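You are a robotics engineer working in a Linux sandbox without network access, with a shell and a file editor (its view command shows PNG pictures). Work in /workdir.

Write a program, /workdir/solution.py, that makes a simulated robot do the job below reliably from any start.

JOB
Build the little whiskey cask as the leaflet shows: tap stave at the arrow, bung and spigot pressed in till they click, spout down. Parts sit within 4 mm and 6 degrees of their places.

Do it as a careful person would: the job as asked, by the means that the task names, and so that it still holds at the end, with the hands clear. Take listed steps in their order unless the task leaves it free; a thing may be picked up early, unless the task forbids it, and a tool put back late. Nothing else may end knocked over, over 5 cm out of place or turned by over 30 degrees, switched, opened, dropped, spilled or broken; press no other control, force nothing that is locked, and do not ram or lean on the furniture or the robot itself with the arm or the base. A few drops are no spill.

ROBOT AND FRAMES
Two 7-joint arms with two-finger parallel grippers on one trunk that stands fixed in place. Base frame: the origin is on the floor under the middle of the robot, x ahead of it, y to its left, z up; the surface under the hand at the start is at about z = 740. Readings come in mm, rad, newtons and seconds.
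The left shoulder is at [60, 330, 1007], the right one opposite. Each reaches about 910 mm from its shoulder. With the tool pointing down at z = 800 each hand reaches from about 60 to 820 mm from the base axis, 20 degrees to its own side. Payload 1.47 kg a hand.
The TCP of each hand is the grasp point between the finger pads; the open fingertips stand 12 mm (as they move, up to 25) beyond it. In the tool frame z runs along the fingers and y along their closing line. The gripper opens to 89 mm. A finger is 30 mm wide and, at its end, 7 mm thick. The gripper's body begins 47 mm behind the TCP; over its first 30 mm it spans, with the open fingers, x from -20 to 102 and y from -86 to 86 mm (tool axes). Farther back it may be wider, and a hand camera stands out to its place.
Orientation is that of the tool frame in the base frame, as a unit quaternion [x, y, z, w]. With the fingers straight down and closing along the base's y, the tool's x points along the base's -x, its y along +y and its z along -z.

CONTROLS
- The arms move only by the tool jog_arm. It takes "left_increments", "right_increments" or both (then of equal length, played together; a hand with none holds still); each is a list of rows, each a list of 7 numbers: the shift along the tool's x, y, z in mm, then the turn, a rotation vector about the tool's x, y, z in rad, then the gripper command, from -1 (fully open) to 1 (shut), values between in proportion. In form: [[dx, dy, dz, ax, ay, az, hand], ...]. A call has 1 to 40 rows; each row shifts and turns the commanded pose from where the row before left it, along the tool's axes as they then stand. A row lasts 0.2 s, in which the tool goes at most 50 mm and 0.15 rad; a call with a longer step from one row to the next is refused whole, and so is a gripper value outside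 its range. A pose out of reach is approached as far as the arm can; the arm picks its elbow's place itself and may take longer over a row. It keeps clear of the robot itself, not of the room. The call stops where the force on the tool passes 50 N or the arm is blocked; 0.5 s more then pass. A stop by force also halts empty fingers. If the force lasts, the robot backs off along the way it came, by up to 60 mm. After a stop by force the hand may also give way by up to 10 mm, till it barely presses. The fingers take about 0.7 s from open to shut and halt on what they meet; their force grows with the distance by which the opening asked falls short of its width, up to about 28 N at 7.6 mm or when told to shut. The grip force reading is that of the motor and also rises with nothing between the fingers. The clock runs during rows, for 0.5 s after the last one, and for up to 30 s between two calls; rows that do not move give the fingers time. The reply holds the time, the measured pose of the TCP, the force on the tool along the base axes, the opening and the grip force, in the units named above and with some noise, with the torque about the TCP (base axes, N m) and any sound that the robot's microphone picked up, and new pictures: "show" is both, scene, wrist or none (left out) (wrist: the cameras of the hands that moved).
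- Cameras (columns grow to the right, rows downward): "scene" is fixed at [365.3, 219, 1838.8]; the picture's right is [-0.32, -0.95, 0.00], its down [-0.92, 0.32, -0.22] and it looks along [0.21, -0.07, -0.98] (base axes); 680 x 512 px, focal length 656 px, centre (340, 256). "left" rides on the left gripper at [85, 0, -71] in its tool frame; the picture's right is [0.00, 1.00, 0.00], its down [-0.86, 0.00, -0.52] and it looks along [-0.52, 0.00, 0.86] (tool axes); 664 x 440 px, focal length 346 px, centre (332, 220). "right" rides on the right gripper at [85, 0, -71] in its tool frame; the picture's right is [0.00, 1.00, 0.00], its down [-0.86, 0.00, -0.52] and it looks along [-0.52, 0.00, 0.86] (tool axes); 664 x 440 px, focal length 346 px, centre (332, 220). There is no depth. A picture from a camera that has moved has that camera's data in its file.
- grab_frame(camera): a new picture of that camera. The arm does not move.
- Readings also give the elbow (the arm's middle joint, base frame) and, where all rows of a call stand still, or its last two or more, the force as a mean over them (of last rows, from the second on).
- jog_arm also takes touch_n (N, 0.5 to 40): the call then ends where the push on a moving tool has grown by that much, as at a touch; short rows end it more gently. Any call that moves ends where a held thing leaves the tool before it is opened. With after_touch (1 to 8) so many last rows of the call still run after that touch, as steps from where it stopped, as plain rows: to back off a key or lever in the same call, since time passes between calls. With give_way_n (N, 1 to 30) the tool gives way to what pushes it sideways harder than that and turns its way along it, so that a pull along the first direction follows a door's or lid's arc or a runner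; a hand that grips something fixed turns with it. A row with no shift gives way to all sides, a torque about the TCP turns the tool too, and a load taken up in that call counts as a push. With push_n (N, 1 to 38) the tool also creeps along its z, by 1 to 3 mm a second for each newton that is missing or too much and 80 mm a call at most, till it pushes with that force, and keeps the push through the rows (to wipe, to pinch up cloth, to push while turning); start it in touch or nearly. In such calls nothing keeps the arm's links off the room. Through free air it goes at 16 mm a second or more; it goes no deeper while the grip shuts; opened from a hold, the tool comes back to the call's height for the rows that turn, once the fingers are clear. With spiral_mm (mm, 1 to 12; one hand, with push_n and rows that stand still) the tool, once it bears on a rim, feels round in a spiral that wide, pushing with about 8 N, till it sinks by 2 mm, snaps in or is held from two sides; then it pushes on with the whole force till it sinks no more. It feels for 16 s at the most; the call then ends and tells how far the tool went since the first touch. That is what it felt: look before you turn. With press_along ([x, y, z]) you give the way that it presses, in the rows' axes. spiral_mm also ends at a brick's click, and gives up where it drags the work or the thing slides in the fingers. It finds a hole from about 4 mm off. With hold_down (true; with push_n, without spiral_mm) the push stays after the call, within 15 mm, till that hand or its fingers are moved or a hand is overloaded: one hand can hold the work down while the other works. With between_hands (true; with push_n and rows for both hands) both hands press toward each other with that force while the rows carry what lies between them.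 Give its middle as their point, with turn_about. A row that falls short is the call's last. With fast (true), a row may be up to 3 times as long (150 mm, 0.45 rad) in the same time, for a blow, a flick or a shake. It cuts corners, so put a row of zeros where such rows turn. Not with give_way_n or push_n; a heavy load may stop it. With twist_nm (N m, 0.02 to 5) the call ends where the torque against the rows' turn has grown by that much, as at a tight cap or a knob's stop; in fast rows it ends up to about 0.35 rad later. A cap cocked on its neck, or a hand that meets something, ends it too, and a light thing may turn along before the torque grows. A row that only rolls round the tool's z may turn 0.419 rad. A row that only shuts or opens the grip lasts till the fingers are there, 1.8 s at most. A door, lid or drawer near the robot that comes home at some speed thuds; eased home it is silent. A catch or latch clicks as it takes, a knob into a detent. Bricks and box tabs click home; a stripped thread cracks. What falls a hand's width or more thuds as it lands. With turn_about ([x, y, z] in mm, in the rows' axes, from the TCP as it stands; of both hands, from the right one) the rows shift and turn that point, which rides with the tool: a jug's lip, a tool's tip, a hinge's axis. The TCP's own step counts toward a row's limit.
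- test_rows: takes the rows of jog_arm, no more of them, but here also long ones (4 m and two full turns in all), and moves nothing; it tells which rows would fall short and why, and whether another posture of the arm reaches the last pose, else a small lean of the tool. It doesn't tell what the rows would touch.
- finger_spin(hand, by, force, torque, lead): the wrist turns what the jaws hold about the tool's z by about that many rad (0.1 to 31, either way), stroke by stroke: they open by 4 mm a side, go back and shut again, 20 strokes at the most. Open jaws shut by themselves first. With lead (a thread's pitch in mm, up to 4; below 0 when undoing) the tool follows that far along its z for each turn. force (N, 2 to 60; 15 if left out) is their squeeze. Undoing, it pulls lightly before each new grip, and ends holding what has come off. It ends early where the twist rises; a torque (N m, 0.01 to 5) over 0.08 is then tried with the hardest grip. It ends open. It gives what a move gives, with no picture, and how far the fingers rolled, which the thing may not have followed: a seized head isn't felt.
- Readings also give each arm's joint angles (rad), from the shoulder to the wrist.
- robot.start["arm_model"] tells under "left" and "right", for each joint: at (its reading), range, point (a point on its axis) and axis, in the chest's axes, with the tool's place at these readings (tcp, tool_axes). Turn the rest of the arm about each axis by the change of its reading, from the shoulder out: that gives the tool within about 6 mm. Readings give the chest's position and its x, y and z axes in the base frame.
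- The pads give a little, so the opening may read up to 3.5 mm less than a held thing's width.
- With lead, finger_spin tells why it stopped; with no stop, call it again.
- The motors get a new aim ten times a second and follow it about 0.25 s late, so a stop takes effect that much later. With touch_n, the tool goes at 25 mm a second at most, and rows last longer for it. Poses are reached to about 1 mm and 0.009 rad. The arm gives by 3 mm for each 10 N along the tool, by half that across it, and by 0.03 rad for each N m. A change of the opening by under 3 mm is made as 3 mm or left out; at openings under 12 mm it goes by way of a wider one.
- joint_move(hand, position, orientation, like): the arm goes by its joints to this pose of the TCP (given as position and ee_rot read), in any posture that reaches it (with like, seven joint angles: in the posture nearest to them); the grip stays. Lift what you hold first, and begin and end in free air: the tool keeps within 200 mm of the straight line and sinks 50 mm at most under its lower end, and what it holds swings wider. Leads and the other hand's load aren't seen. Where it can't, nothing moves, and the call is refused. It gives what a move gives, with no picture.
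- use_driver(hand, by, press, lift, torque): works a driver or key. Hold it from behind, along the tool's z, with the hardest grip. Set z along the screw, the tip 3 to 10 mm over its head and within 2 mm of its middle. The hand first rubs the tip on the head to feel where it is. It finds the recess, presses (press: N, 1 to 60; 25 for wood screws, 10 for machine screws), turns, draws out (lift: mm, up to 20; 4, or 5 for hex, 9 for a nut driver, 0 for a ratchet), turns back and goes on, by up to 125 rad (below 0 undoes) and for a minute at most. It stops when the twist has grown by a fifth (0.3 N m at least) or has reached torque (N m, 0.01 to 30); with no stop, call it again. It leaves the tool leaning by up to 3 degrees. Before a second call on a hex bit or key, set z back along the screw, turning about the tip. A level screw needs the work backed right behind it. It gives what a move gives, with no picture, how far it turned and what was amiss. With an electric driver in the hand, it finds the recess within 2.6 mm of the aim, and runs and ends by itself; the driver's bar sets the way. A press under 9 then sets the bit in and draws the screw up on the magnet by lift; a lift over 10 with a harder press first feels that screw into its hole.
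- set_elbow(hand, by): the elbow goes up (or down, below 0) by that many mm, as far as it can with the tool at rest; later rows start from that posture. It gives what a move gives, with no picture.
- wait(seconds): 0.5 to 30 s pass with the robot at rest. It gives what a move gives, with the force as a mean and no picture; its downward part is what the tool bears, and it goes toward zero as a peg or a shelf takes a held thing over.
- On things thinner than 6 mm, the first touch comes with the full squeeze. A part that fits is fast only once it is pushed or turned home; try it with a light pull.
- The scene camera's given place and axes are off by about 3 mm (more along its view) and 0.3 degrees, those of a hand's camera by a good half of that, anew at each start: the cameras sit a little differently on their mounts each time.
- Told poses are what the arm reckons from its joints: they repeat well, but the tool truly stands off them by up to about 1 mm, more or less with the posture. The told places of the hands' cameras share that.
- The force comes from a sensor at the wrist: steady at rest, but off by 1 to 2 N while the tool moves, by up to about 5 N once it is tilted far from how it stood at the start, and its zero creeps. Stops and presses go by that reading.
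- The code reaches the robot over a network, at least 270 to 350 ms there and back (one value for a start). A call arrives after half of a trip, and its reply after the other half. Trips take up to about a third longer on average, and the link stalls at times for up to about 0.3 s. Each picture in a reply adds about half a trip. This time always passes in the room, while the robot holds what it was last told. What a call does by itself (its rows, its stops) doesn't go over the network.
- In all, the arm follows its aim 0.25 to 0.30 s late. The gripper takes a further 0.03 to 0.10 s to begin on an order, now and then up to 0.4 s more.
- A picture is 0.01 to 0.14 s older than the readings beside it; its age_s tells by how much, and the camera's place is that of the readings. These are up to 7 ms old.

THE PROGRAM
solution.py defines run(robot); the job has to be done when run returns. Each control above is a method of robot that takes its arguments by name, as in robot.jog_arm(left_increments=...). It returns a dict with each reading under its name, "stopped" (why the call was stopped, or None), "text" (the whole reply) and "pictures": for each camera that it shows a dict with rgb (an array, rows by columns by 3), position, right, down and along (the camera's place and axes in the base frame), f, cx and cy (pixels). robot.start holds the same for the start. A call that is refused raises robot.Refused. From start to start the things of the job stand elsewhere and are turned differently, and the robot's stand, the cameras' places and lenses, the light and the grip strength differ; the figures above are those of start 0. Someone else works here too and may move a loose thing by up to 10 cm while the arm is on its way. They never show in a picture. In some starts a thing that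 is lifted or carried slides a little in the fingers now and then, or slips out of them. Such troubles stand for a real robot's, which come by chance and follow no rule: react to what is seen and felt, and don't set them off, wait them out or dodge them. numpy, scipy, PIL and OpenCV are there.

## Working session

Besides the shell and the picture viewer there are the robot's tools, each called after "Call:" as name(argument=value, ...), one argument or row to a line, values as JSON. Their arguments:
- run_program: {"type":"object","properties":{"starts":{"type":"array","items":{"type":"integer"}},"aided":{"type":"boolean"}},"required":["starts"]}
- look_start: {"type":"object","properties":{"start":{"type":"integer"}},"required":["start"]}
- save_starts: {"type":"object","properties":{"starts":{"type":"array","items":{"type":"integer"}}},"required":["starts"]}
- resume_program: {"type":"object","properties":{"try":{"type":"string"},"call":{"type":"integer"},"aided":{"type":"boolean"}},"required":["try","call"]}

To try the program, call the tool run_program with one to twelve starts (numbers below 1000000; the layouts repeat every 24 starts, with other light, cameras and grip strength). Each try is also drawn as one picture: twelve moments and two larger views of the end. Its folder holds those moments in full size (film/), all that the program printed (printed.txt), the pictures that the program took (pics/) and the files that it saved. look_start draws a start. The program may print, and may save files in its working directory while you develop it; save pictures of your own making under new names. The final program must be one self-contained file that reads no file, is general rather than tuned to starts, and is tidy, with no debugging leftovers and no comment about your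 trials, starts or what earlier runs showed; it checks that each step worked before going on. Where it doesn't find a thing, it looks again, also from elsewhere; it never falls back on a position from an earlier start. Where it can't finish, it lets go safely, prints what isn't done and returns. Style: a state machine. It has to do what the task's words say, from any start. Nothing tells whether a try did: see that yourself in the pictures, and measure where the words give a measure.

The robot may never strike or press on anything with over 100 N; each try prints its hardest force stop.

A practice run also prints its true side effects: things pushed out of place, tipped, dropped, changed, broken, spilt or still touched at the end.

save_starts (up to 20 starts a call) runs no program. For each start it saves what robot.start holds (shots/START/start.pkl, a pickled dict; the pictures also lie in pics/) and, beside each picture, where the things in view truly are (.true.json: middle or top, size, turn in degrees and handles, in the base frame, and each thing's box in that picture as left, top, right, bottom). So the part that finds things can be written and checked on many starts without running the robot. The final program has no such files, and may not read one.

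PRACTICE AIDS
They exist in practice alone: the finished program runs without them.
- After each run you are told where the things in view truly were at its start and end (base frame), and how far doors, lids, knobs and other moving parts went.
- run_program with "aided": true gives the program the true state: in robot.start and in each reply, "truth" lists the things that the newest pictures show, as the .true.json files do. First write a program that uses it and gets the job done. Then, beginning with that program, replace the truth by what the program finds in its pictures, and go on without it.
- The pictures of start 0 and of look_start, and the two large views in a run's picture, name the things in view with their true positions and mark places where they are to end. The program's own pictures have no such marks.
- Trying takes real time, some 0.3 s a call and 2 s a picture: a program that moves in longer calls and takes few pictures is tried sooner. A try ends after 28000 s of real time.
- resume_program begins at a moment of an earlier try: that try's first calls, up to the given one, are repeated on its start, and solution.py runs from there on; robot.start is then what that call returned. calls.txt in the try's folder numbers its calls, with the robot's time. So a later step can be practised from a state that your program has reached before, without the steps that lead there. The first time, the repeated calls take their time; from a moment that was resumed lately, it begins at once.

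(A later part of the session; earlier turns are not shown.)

```bash
cd /workdir && ls -la . src src_v1 dev tmp | head -120 && wc -l src/*.py
```

```text
.:
total 136
drwxr-xr-x 10 agent agent  4096 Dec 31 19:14 .
drwxr-xr-x 22 root  root   4096 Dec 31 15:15 ..
drwxr-xr-x  3 agent agent  4096 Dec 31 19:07 dev
drwxr-xr-x  2 agent agent  4096 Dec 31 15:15 pics
drwxr-xr-x 39 agent agent  4096 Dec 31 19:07 runs
drwxr-xr-x 30 agent agent  4096 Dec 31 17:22 shots
-rw-r--r--  1 agent agent 92185 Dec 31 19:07 solution.py
drwxr-xr-x  2 agent agent  4096 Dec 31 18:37 src
drwxr-xr-x  2 agent agent  4096 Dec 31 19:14 src_v1
drwxr-xr-x  3 agent agent  4096 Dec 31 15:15 start0
drwxr-xr-x  2 agent agent  4096 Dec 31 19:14 tmp

dev:
total 40
drwxr-xr-x  3 agent agent 4096 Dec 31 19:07 .
drwxr-xr-x 10 agent agent 4096 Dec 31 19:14 ..
drwxr-xr-x  2 agent agent 4096 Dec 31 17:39 __pycache__
-rw-r--r--  1 agent agent 3557 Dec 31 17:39 base0.py
-rw-r--r--  1 agent agent  349 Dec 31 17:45 build.py
-rw-r--r--  1 agent agent   14 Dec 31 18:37 conf.txt
-rw-r--r--  1 agent agent 5822 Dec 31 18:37 debug.py
-rw-r--r--  1 agent agent 2226 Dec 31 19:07 exp1.py
-rw-r--r--  1 agent agent 1993 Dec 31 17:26 kin0.py

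src:
total 108
drwxr-xr-x  2 agent agent  4096 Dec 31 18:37 .
drwxr-xr-x 10 agent agent  4096 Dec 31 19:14 ..
-rw-r--r--  1 agent agent  2553 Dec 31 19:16 00_head.py
-rw-r--r--  1 agent agent  5863 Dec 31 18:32 10_shapes.py
-rw-r--r--  1 agent agent 13024 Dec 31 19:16 20_view.py
-rw-r--r--  1 agent agent 15346 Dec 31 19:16 30_find.py
-rw-r--r--  1 agent agent  9822 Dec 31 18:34 40_arm.py
-rw-r--r--  1 agent agent 11662 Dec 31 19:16 50_move.py
-rw-r--r--  1 agent agent  7443 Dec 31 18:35 60_grasp.py
-rw-r--r--  1 agent agent 10297 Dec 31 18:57 70_bench.py
-rw-r--r--  1 agent agent 11030 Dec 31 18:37 80_job.py

src_v1:
total 104
drwxr-xr-x  2 agent agent  4096 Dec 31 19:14 .
drwxr-xr-x 10 agent agent  4096 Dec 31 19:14 ..
-rw-r--r--  1 agent agent  2500 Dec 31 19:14 00_head.py
-rw-r--r--  1 agent agent  5863 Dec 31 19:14 10_shapes.py
-rw-r--r--  1 agent agent 12031 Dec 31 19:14 20_view.py
-rw-r--r--  1 agent agent 15363 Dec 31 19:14 30_find.py
-rw-r--r--  1 agent agent  9822 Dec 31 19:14 40_arm.py
-rw-r--r--  1 agent agent  9784 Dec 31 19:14 50_move.py
-rw-r--r--  1 agent agent  7443 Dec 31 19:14 60_grasp.py
-rw-r--r--  1 agent agent 10297 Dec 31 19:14 70_bench.py
-rw-r--r--  1 agent agent 11030 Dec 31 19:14 80_job.py

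tmp:
total 13068
drwxr-xr-x  2 agent agent    4096 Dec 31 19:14 .
drwxr-xr-x 10 agent agent    4096 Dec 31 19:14 ..
-rw-r--r--  1 agent agent   84397 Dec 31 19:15 _all.py
-rw-r--r--  1 agent agent 1770139 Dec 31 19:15 a.png
-rw-r--r--  1 agent agent  277211 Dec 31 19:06 b.png
-rw-r--r--  1 agent agent    1704 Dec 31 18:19 col.py
-rw-r--r--  1 agent agent    1107 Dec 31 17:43 data.py
-rw-r--r--  1 agent agent    1057 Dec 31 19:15 fg.py
-rw-r--r--  1 agent agent     868 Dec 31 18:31 fl.py
-rw-r--r--  1 agent agent    1905 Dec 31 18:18 frk.py
-rw-r--r--  1 agent agent    1277 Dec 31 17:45 fs.py
-rw-r--r--  1 agent agent    1839 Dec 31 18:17 fsp.py
-rw-r--r--  1 agent agent    1286 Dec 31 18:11 fst.py
-rw-r--r--  1 agent agent    1146 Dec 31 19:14 inh.py
-rw-r--r--  1 agent agent     920 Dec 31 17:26 k.py
-rw-r--r--  1 agent agent    1134 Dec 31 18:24 k0.pkl
-rw-r--r--  1 agent agent    1134 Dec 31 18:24 k1.pkl
-rw-r--r--  1 agent agent    1134 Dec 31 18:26 k10.pkl
-rw-r--r--  1 agent agent    1134 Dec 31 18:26 k11.pkl
-rw-r--r--  1 agent agent    1134 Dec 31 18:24 k12.pkl
-rw-r--r--  1 agent agent    1134 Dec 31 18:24 k13.pkl
-rw-r--r--  1 agent agent    1134 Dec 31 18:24 k14.pkl
-rw-r--r--  1 agent agent    1134 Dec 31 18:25 k15.pkl
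-rw-r--r--  1 agent agent     965 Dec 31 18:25 k16.pkl
-rw-r--r--  1 agent agent    1134 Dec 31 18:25 k17.pkl
-rw-r--r--  1 agent agent    1134 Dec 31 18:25 k18.pkl
-rw-r--r--  1 agent agent     965 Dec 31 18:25 k19.pkl
-rw-r--r--  1 agent agent    1134 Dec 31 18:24 k2.pkl
-rw-r--r--  1 agent agent    1134 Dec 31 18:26 k20.pkl
-rw-r--r--  1 agent agent    1134 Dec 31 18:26 k21.pkl
-rw-r--r--  1 agent agent     965 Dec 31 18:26 k22.pkl
-rw-r--r--  1 agent agent    1134 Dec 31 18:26 k23.pkl
-rw-r--r--  1 agent agent    1134 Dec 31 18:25 k3.pkl
-rw-r--r--  1 agent agent    1134 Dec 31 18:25 k4.pkl
-rw-r--r--  1 agent agent     965 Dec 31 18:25 k5.pkl
-rw-r--r--  1 agent agent    1134 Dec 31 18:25 k6.pkl
-rw-r--r--  1 agent agent    1134 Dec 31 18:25 k7.pkl
-rw-r--r--  1 agent agent    1134 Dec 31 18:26 k8.pkl
-rw-r--r--  1 agent agent    1134 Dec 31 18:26 k9.pkl
-rw-r--r--  1 agent agent     278 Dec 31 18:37 lf0.pkl
-rw-r--r--  1 agent agent     278 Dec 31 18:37 lf1.pkl
-rw-r--r--  1 agent agent     278 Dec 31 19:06 lf10.pkl
-rw-r--r--  1 agent agent     278 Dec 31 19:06 lf11.pkl
-rw-r--r--  1 agent agent     278 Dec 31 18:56 lf12.pkl
-rw-r--r--  1 agent agent     278 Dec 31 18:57 lf13.pkl
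-rw-r--r--  1 agent agent     278 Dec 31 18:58 lf14.pkl
-rw-r--r--  1 agent agent     278 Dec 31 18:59 lf15.pkl
-rw-r--r--  1 agent agent     278 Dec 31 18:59 lf16.pkl
-rw-r--r--  1 agent agent     278 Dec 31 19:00 lf17.pkl
-rw-r--r--  1 agent agent     278 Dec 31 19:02 lf18.pkl
-rw-r--r--  1 agent agent     278 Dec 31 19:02 lf19.pkl
-rw-r--r--  1 agent agent     278 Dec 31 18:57 lf2.pkl
-rw-r--r--  1 agent agent     278 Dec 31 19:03 lf20.pkl
-rw-r--r--  1 agent agent     278 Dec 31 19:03 lf21.pkl
-rw-r--r--  1 agent agent     278 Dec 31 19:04 lf22.pkl
-rw-r--r--  1 agent agent     278 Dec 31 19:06 lf23.pkl
-rw-r--r--  1 agent agent     278 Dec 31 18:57 lf3.pkl
-rw-r--r--  1 agent agent     278 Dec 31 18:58 lf4.pkl
-rw-r--r--  1 agent agent     278 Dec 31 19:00 lf5.pkl
-rw-r--r--  1 agent agent     278 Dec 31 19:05 lf6.pkl
-rw-r--r--  1 agent agent     278 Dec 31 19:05 lf7.pkl
-rw-r--r--  1 agent agent     278 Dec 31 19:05 lf8.pkl
-rw-r--r--  1 agent agent     278 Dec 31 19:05 lf9.pkl
  105 src/00_head.py
  106 src/10_shapes.py
  234 src/20_view.py
  313 src/30_find.py
  194 src/40_arm.py
  237 src/50_move.py
  145 src/60_grasp.py
  185 src/70_bench.py
  217 src/80_job.py
 1736 total
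```

```bash
cd /workdir && cat src/00_head.py src/10_shapes.py src/20_view.py
```

```text
"""Builds the little whiskey cask: staves, hoops, head, bung and spigot, in the leaflet's order.

Lengths are in mm, angles in rad, poses are 4 x 4 matrices in the robot's base frame.
"""
import functools
import heapq
import itertools

import cv2
import numpy as np
from scipy import ndimage
from scipy.linalg import block_diag
from scipy.spatial import cKDTree
from scipy.spatial.transform import Rotation

TABLE = 740.0
X, Y, Z = np.eye(3)
SAME = np.eye(4)


# ---------------------------------------------------------------- geometry

def unit(v):
    v = np.asarray(v, float)
    return v / (np.linalg.norm(v, axis=-1, keepdims=True) + 1e-12)


def norm(v):
    return np.linalg.norm(v, axis=-1)


def rad(degrees):
    return np.radians(degrees)


def about(axis, angle):
    """Rotation matrices about the x (0), y (1) or z (2) axis."""
    angle = np.asarray(angle, float)
    m = np.zeros(angle.shape + (3, 3))
    i, j = (axis + 1) % 3, (axis + 2) % 3
    m[..., axis, axis] = 1
    m[..., i, i] = m[..., j, j] = np.cos(angle)
    m[..., j, i] = np.sin(angle)
    m[..., i, j] = -np.sin(angle)
    return m


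def pose(p=(0, 0, 0), r=None):
    t = np.eye(4)
    t[:3, 3] = p
    if r is not None:
        t[:3, :3] = r
    return t


def turn(axis, angle):
    return pose(r=about(axis, angle))


def frame(z, x):
    """The rotation with this z axis, and its x axis as near to x as can be."""
    z = unit(z)
    x = unit(x - z * np.sum(x * z, axis=-1, keepdims=True))
    return np.stack([x, np.cross(z, x), z], axis=-1)


def inv(t):
    return pose(-t[:3, :3].T @ t[:3, 3], t[:3, :3].T)


def apply(t, points):
    return np.asarray(points, float) @ t[:3, :3].T + t[:3, 3]


def shifted(t, by):
    return pose(t[:3, 3] + by, t[:3, :3])


def nudged(t, step):
    """The pose shifted by step[:3] and turned about its own origin by step[3:], in base axes."""
    return pose(t[:3, 3] + step[:3], Rotation.from_rotvec(step[3:]).as_matrix() @ t[:3, :3])


def offset(a, b):
    """The step that nudges pose a into pose b."""
    return np.r_[b[:3, 3] - a[:3, 3], Rotation.from_matrix(b[:3, :3] @ a[:3, :3].T).as_rotvec()]


def apart(a, b):
    """Distance and angle between two poses."""
    step = offset(a, b)
    return norm(step[:3]), norm(step[3:])


def heading(angle):
    return np.stack([np.cos(angle), np.sin(angle), np.zeros_like(angle)], axis=-1)


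def bearing(v):
    return np.arctan2(v[..., 1], v[..., 0])


def grid(*axes):
    return np.stack(np.meshgrid(*axes, indexing="ij"), axis=-1).reshape(-1, len(axes)).astype(float)


# ---------------------------------------------------------------- shapes of the parts

class Shape:
    """A surface of stacked outlines, with sample points on the edges that can show in a picture."""

    def __init__(self, *solids, spacing=5.0):
        edges, quads = [], []
        for rings in solids:
            rings = np.asarray(rings, float)
            caps = np.broadcast_to(rings[[0, -1]].mean(1, keepdims=True), rings[[0, -1]].shape)
            hollow = np.allclose(rings[0], rings[-1])
            full = np.concatenate([rings[-2:-1], rings] if hollow else [caps[:1], rings, caps[1:]])
            ahead = np.roll(full, -1, axis=1)
            quad = np.stack([full[:-1], ahead[:-1], ahead[1:], full[1:]], axis=2)
            normal = unit(np.cross(quad[:, :, 2] - quad[:, :, 0], quad[:, :, 3] - quad[:, :, 1]))
            middle = quad.mean(2)
            quads.append(quad[int(hollow):].reshape(-1, 4, 3))
            for i, j in np.ndindex(len(full) - 2, full.shape[1]):
                edges.append((full[i + 1, j], ahead[i + 1, j], normal[i, j], normal[i + 1, j], middle[i + 1, j]))
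                if hollow or i < len(full) - 3:
                    edges.append((full[i + 1, j], full[i + 2, j], normal[i + 1, j - 1], normal[i + 1, j],
                                  middle[i + 1, j]))
        a, b, n1, n2, beside = np.array(edges).transpose(1, 0, 2)
        bent = np.sum(n1 * n2, axis=1) < 0.9999
        count = np.maximum(1, np.round(norm(b - a) / spacing)).astype(int) * bent
        k = np.repeat(np.arange(len(a)), count)
        share = np.concatenate([(np.arange(n) + 0.5) / max(n, 1) for n in count])
        self.points = a[k] + (b - a)[k] * share[:, None]
        self.tangents = unit(b - a)[k]
        self.weights = np.minimum(1, norm(b - a)[k] / count[k] / spacing)
        self.normals = np.stack([n1[k], n2[k]])
        self.sharp = np.sum(n1 * n2, axis=1)[k] < 0.75
        self.convex = np.sum((beside - a) * n1, axis=1)[k] < 0
        self.quads = np.concatenate(quads)
        self.corners = np.unique(self.quads.reshape(-1, 3).round(2), axis=0)

    def placed(self, t):
        return apply(t, self.quads)


def block(x, y, z):
    return [[(x[0], y[0], h), (x[1], y[0], h), (x[1], y[1], h), (x[0], y[1], h)] for h in z]


def rounded(x, y, z, r):
    """A block with edges of radius r."""
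    quarter = np.linspace(0, np.pi / 2, 4)
    around = heading((quarter + np.arange(4)[:, None] * np.pi / 2).ravel())
    core = np.repeat([(x[1] - r, y[1] - r, 0), (x[0] + r, y[1] - r, 0), (x[0] + r, y[0] + r, 0), (x[1] - r, y[0] + r, 0)], 4, 0)
    slopes = np.maximum(quarter, 0.15)
    levels = [(np.sin(a), z[0] + r - r * np.cos(a)) for a in slopes]
    levels += [(np.sin(a), z[1] - r + r * np.cos(a)) for a in slopes[::-1]]
    return np.array([core + around * r * out + Z * height for out, height in levels])


def lathe(profile, sides=32):
    """A round solid from (radius, height) pairs; a profile that closes on itself makes a ring."""
    around = heading((np.arange(sides) + 0.5) * 2 * np.pi / sides)
    return np.array([around * radius + Z * height for radius, height in profile])

def stave_rings():
    """A stave about its middle: x across it, y out of the cask, z from its foot to its top."""
    profile = [(0, 11.7), (17.4, 12.1), (50.4, 17), (69.3, 17.2), (69.3, 14.8), (89.8, 14.2), (89.8, 11.9),
               (111, 11.2), (111, 9.4), (125, 8.4)]
    arc = heading(np.pi / 2 + np.linspace(-1, 1, 5) * np.pi / 8)
    inner = [(-17.4, APOTHEM, 0), (17.4, APOTHEM, 0)]
    return np.array([np.r_[inner, arc * (APOTHEM + thick)] + (0, -APOTHEM - 8.5, z - 62.5) for z, thick in profile])


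def socket(x, y):
    return np.array(block((x - 11, x + 11), (y - 26, y + 26), (6, 21)) + block((x - 7.3, x + 7.3), (y - 22.3, y + 22.3), (21, 6)))


def hoop_rings(radius, sides=40):
    return lathe([(radius, 0), (radius, 12.6), (radius - 2.5, 12.6), (radius - 2.5, 0), (radius, 0)], sides)


def ring(radius, height, count):
    return heading(np.arange(count) * 2 * np.pi / count) * radius + Z * height


APOTHEM = 42.0
GROOVE_FLOOR, RIM = 24.0, 42.0
BOSS = pose((0, 11.5, -20.5), frame(Y, Z))  # the face of the tap stave's boss, z pointing out of it
STAVE = Shape(stave_rings(), spacing=4)
TAP_STAVE = Shape(stave_rings(), apply(BOSS, lathe([(11, -5), (11, 0), (5.5, 0), (4.7, -1.5)], 16)), spacing=4)

# The stand about the middle of its ring, x toward the arrow.
STAND = Shape(block((-69, 94), (-69, 69), (0, 11)),
              lathe([(59.7, 11), (59.7, 41.4), (57.3, 41.4), (55.3, 39.4), (55.3, GROOVE_FLOOR)], 40),
              lathe([(45.9, GROOVE_FLOOR), (45.9, 41.6)], 8))
SOCKETS = [(x, y) for x in (-80, 0, 80) for y in (-72, 0, 72) if (x, y) != (80, -72)]
RACK = Shape(block((-100, 100), (-106, 106), (0, 6)), *(socket(x, y) for x, y in SOCKETS), spacing=7)
HOLDER = Shape(block((-29.5, 29.5), (-49.5, 49.5), (0, 5)), lathe([(13.9, 5), (13.9, 22), (8.5, 22), (8.5, 5)], 20) - 28 * Y,
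               block((-21, 7.5), (15.5, 19.3), (5, 27)), block((-21, 7.5), (30.4, 34.2), (5, 27)), spacing=4)
HEAD = Shape(lathe([(38, 0), (38, 8), (52.4, 8), (52.4, 14), (15.9, 14), (15.9, 28.3), (8.6, 28.3), (7.8, 26.5), (7.8, 14)]),
             spacing=4)
# The bung about its shoulder, cap up; the spigot about the root of its shank, which points along x.
BUNG = Shape(lathe([(5.9, -14), (7.6, -10), (7.6, 0), (11.7, 0), (11.7, 13.2), (9, 15)], 16), spacing=2.5)
SPIGOT = Shape(rounded((-27, 0), (-7.8, 7.8), (-7.6, 7.6), 2), rounded((-26.3, -4.5), (-3, 3), (14, 21.5), 2),
               apply(turn(1, np.pi / 2), lathe([(4.4, 0), (4.4, 15.5), (3.2, 17.4)], 12)),
               lathe([(2.5, 7.6), (2.5, 14)], 10) - 15.4 * X, lathe([(4.3, -23), (4.3, -7.6)], 10) - 21.4 * X, spacing=2.5)
LEAFLET = Shape([block((-96, -95), (-210, 210), [4])[0], block((54, 55), (-210, 210), [262])[0]], spacing=10)



# ---------------------------------------------------------------- pictures and fitting shapes to them

def sample(image, uv):
    """The image's values at the points uv (..., 2); zero outside."""
    flat = np.asarray(uv, np.float32).reshape(-1, 2)
    n = len(flat)
    padded = np.zeros((n // 512 + 1, 512, 2), np.float32)
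    padded.reshape(-1, 2)[:n] = flat
    values = cv2.remap(image, padded, None, cv2.INTER_LINEAR, borderMode=cv2.BORDER_CONSTANT)
    return values.reshape((-1,) + image.shape[2:])[:n].reshape(uv.shape[:-1] + image.shape[2:])


def blur(image, sigma):
    return cv2.GaussianBlur(image, (0, 0), sigma)


def camera_pose(picture):
    return pose(picture["position"], frame(picture["along"], np.array(picture["right"], float)))


class View:
    """One picture with its camera pose, its colours relative to the bench, and its edges."""

    def __init__(self, picture, mount=np.eye(4), screens=(), bench=None):
        self.told = camera_pose(picture)
        self.pose = self.told @ mount
        self.f = float(picture["f"])
        self.centre = np.array([picture["cx"], picture["cy"]], np.float32) - 0.5
        self.size = np.array(picture["rgb"].shape[1::-1])
        self.screens = np.concatenate([np.zeros((0, 4, 3))] + list(screens))
        # Highlights are compressed by the camera; undoing that keeps colours alike in sun and shade.
        curve = np.interp(np.arange(256), [0, 190, 218, 245, 255], [0, 190, 222, 267, 297]).astype(np.float32)
        rgb = blur(curve[picture["rgb"]], 0.6)
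        smooth = blur(rgb, 0.9) + 4
        red, yellow = np.log(smooth[..., 0] / smooth[..., 1]), np.log(smooth[..., 1] / smooth[..., 2])
        self.bench = self.bench_colour(smooth, red, yellow) if bench is None else bench
        self.red, self.yellow = red - self.bench[0], yellow - self.bench[1]
        self.light = smooth[..., 1] / np.float32(self.bench[2])
        self.clipped = smooth[..., 0] > 288
        r, g, b = cv2.split(rgb)
        k_red, k_yellow = np.exp(self.bench[:2]).astype(np.float32)
        channels = cv2.merge([(r + g + b) / 3, 2.5 * (r / k_red - g), g - k_yellow * b])
        scale = 1 / (blur(channels[..., 0].copy(), 4) + 15)
        gx, gy = (cv2.Scharr(channels, -1, *d, scale=1 / 32) for d in ((1, 0), (0, 1)))
        # Edges as vectors of the doubled angle, so that only the part across a given line can be read off.
        doubled = np.dstack([(gx * gx - gy * gy).sum(2), 2 * (gx * gy).sum(2)])
        self.edges = doubled * (scale / (np.sqrt(norm(doubled)) + 1e-6))[..., None]
        self.open = (~self.mask(self.screens, 3)).astype(np.float32)
        self.misfits = {}

    def misfit(self, colour):
        """How much each pixel speaks against the colour: ranges of redness, yellowness and brightness."""
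        if colour not in self.misfits:
            match = 1
            for image, (low, high), soft in zip((self.red, self.yellow, self.light), colour, (0.05, 0.07, 0.2)):
                match = match * np.clip(0.5 + np.minimum(image - low, high - image) / soft, 0, 1)
            self.misfits[colour] = np.where(self.clipped, np.minimum(1 - match, 0.4), 1 - match) * self.open
        return self.misfits[colour]

    def nearness(self):
        """For eight directions, how near each pixel is to an edge of that direction; stacked into one image."""
        planes = []
        for angle in np.arange(8) * np.pi / 4:
            strength = np.maximum(0, -self.edges @ heading(angle)[:2].astype(np.float32)) ** 2
            plane = strength / (strength + (1.3 * EDGE) ** 2)
            for _ in range(5):
                plane = np.maximum(plane, 0.82 * cv2.dilate(plane, np.ones((3, 3), np.uint8)))
            planes.append((255 * plane * self.open).astype(np.uint8))
        return np.concatenate(planes)

    def bench_colour(self, smooth, red, yellow):
        """The commonest wood colour in the picture: two colour ratios and its brightness."""
        wood = (smooth[..., 1] > 30) & (smooth[..., 0] < 235) & (red > 0.08) & (yellow > 0.22)
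        if wood.sum() < 500:
            return np.array([0.22, 0.4, 100], np.float32)
        counts, bins = np.histogram(red[wood], np.arange(0, 0.7, 0.01))
        wood &= np.abs(red - bins[ndimage.gaussian_filter1d(counts.astype(float), 1.5).argmax()] - 0.005) < 0.04
        return np.array([np.median(c[wood]) for c in (red, yellow, smooth[..., 1])], np.float32)

    @property
    def eye(self):
        return self.pose[:3, 3]

    def doubt(self, point):
        """The axes of the error with which this view alone places a thing."""
        distance = norm(point - self.eye)
        return frame(point - self.eye, self.pose[:3, 0]) * distance * (0.0012, 0.0012, 0.015)

    def project(self, points):
        local = (points - self.eye.astype(points.dtype)) @ self.pose[:3, :3].astype(points.dtype)
        return local[..., :2] * (self.f / np.maximum(local[..., 2:], 1)) + self.centre

    def inside(self, uv, border=3):
        return ((uv > border) & (uv < self.size - 1 - border)).all(-1)

    def hidden(self, points, quads, depth=1.5):
        """Which points lie more than depth behind one of the quads."""
        corners = quads - self.eye
        normal = np.cross(corners[:, 2] - corners[:, 0], corners[:, 3] - corners[:, 1])
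        reach = np.sum(normal * corners.mean(1), axis=1)
        rays = points - self.eye
        uv, box = self.project(points), self.project(quads)
        keep = (reach < 0) & (box.max(1) > uv.min(0, initial=1e9)).all(1) & (box.min(1) < uv.max(0, initial=-1e9)).all(1)
        corners, normal, reach = corners[keep], normal[keep], reach[keep]
        sides = np.cross(corners, np.roll(corners, -1, axis=1)).reshape(-1, 3)
        within = (rays @ sides.T <= 1e-3).reshape(len(rays), len(normal), 4).all(2)
        share = reach / np.minimum(rays @ normal.T, -1e-9)
        return (within & (share < 1 - depth / norm(rays)[:, None])).any(1)

    def mask(self, quads, grow=0):
        """The pixels that the quads cover."""
        image = np.zeros(self.size[::-1], np.uint8)
        front = ((quads - self.eye) @ self.pose[:3, 2]).min(1) > 3
        for corners in np.clip(self.project(quads[front]), -1e4, 1e4):
            cv2.fillConvexPoly(image, np.round(corners * 4).astype(np.int32), 1, shift=2)
        return (cv2.dilate(image, np.ones((2 * grow + 1,) * 2, np.uint8)) if grow else image) > 0

    def shown_edges(self, shape, t, screens=None, bare=False):
        """The shape's edge samples that this view shows, and their weights; bare leaves out the hands' screens."""
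        facing = np.sum(shape.normals * (apply(inv(t), self.eye) - shape.points), axis=2) > 0
        outline = (facing[0] != facing[1]) & shape.convex
        k = np.flatnonzero(outline | (facing[0] & facing[1] & shape.sharp))
        k = k[self.inside(self.project(apply(t, shape.points[k])))]
        quads = [shape.placed(t)] + [self.screens] * (not bare) + [screens] * (screens is not None)
        k = k[~self.hidden(apply(t, shape.points[k]), np.concatenate(quads))]
        return k, shape.weights[k] * np.where(outline[k], 1.0, 0.4)

    def across(self, points, tangents, offsets):
        """Edge strength at the offsets (pixels) across projected edges, with the unit normals used."""
        uv = self.project(points)
        along = unit(self.project(points + 0.5 * tangents) - uv)
        normal = along[:, ::-1] * (1, -1)
        doubled = np.stack([normal[:, 0] ** 2 - normal[:, 1] ** 2, 2 * normal[:, 0] * normal[:, 1]], axis=1)
        field = sample(self.edges, uv[:, None] + offsets[:, None] * normal[:, None])
        return np.maximum(0, np.sum(field * doubled[:, None], axis=2)), uv, normal

    def pulls(self, shape, t, shown, reach):
        """How far each shown edge sample is from a picture edge: Jacobian by a nudge of t, misses and weights."""
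        k, weights = shown
        points = apply(t, shape.points[k])
        offsets = np.arange(-np.ceil(reach * 2) - 1, np.ceil(reach * 2) + 1.1, 0.75)
        strength, uv, normal = self.across(points, shape.tangents[k] @ t[:3, :3].T, offsets)
        left, mid, right = strength[:, :-2], strength[:, 1:-1], strength[:, 2:]
        merit = (mid >= left) * (mid > right) * mid / (mid + EDGE) * np.exp(-0.5 * (offsets[1:-1] / (1.3 * reach)) ** 2)
        rows, best = np.arange(len(k)), merit.argmax(1)
        left, mid, right = left[rows, best], mid[rows, best], right[rows, best]
        miss = offsets[best + 1] + 0.375 * np.clip((left - right) / np.minimum(left - 2 * mid + right, -1e-6), -1, 1)
        depth = (points - self.eye) @ self.pose[:3, 2]
        slope = np.c_[normal * self.f, -np.sum(normal * (uv - self.centre), axis=1)] / depth[:, None] @ self.pose[:3, :3].T
        trust = (merit[rows, best] > 0) * mid ** 2 / (mid ** 2 + EDGE ** 2)
        return np.c_[slope, np.cross(points - t[:3, 3], slope)], miss, weights * trust

    def agreement(self, shape, t, shown):
        """The weight of the shown samples that lie on a picture edge."""
        if not len(shown[0]):
            return 0.0
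        _, miss, weights = self.pulls(shape, t, shown, 1.0)
        return np.sum(weights * np.exp(-0.5 * (miss / 1.1) ** 2))


EDGE = 0.035
FREE = (30, 30, 30, 0.5, 0.5, 0.5)
FLAT = (30, 30, 0.02, 1e-4, 1e-4, 0.5)
IN_HAND = (3, 0.3, 3, 0.04, 0.1, 0.04)
PINNED = (0.02, 0.02, 0.02, 1e-4, 1e-4, 1e-4)


def best_step(parts, prior, home, reach):
    """A robust least-squares step; parts are (Jacobian, misses, weights, Jacobian by that view's own error)."""
    slope, miss, weights = (np.concatenate(p) for p in list(zip(*parts))[:3])
    own = block_diag(*(part[3] for part in parts))
    slope, stiffness = np.c_[slope, own], block_diag(prior, np.eye(own.shape[1]))
    step = np.zeros(len(stiffness))
    pull = stiffness @ np.r_[home, step[len(home):]]
    for scale in (reach, 0.6 * reach, 0.5 * reach):
        weighted = slope.T * (weights / (1 + ((miss - slope @ step) / scale) ** 2) / (2 * reach))
        step = np.linalg.solve(weighted @ slope + stiffness, weighted @ miss + pull)
    return step[:len(home)]


def fit(shape, t, views, slack=FREE, reaches=(5, 3, 2, 1.2, 1), screens=None, axes=np.eye(3)):
    """Refines the shape's pose on the views' edges; slack is how far it may stray, along and about the axes.

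    Gives the pose, the share of its shown edges that the pictures bear out, and how much of them shows.
    """
    both = np.kron(np.eye(2), axes)
    prior = both @ np.diag(1 / np.square(slack)) @ both.T
    first, shown, shown_at = t, None, None
    for reach in reaches:
        if shown is None or np.dot(apart(t, shown_at), (1, 40)) > 5:
            shown, shown_at = [v.shown_edges(shape, t, screens) for v in views], t
        pulls = [(v, *v.pulls(shape, t, s, reach)) for v, s in zip(views, shown) if len(s[0])]
        if not pulls:
            return t, 0.0, 0.0
        parts = [(slope, miss, weights, slope[:, :3] @ v.doubt(t[:3, 3])) for v, slope, miss, weights in pulls]
        t = nudged(t, best_step(parts, prior, offset(t, first), reach))
    total = sum(s[1].sum() for s in shown)
    return t, sum(v.agreement(shape, t, s) for v, s in zip(views, shown)) / (total + 1e-6), total


def calibrate(shape, t, views, mount, screens, slack=FLAT, tool=None):
    """Finds how a hand's camera sits on its mount from views of one thing.

    With tool, the pose of the tool in the told camera's frame, the open fingers serve as a second mark.
    """
    prior = np.diag(1 / np.square(np.r_[slack, [2.0] * 3, [0.004] * 3, [0.15] * 3, [0.01] * 3]))
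    first, fingers, trust = t, np.eye(4), 2 / len(views)
    for reach in (5, 3, 2, 1.5, 1.2, 1):
        parts = []
        for v in views:
            v.pose = v.told @ mount
            marks = [(shape, t, v.shown_edges(shape, t, screens))]
            if tool is not None:
                k, weights = v.shown_edges(FINGERS, v.told @ tool @ fingers, bare=True)
                marks.append((FINGERS, v.told @ tool @ fingers, (k, trust * weights * (FINGERS.points[k, 2] > -24))))
            for mark, at, shown in marks:
                if len(shown[0]):
                    slope, miss, weights = v.pulls(mark, at, shown, reach)
                    lever = slope[:, 3:] + np.cross(at[:3, 3] - v.eye, slope[:, :3])
                    by_mount = -np.c_[slope[:, :3], lever] @ np.kron(np.eye(2), v.told[:3, :3])
                    by_fingers = slope @ np.kron(np.eye(2), at[:3, :3]) * (mark is FINGERS)
                    slope = slope * (mark is shape)
                    own = slope[:, :3] @ v.doubt(t[:3, 3]) * (len(views) > 1)
                    parts.append((np.c_[slope, by_mount, by_fingers], miss, weights, own))
        if parts:
            step = best_step(parts, prior, np.r_[offset(t, first), offset(mount, SAME), offset(fingers, SAME)], reach)
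            t, mount, fingers = nudged(t, step[:6]), nudged(mount, step[6:12]), nudged(fingers, step[12:])
    for v in views:
        v.pose = v.told @ mount
    return t, mount
```

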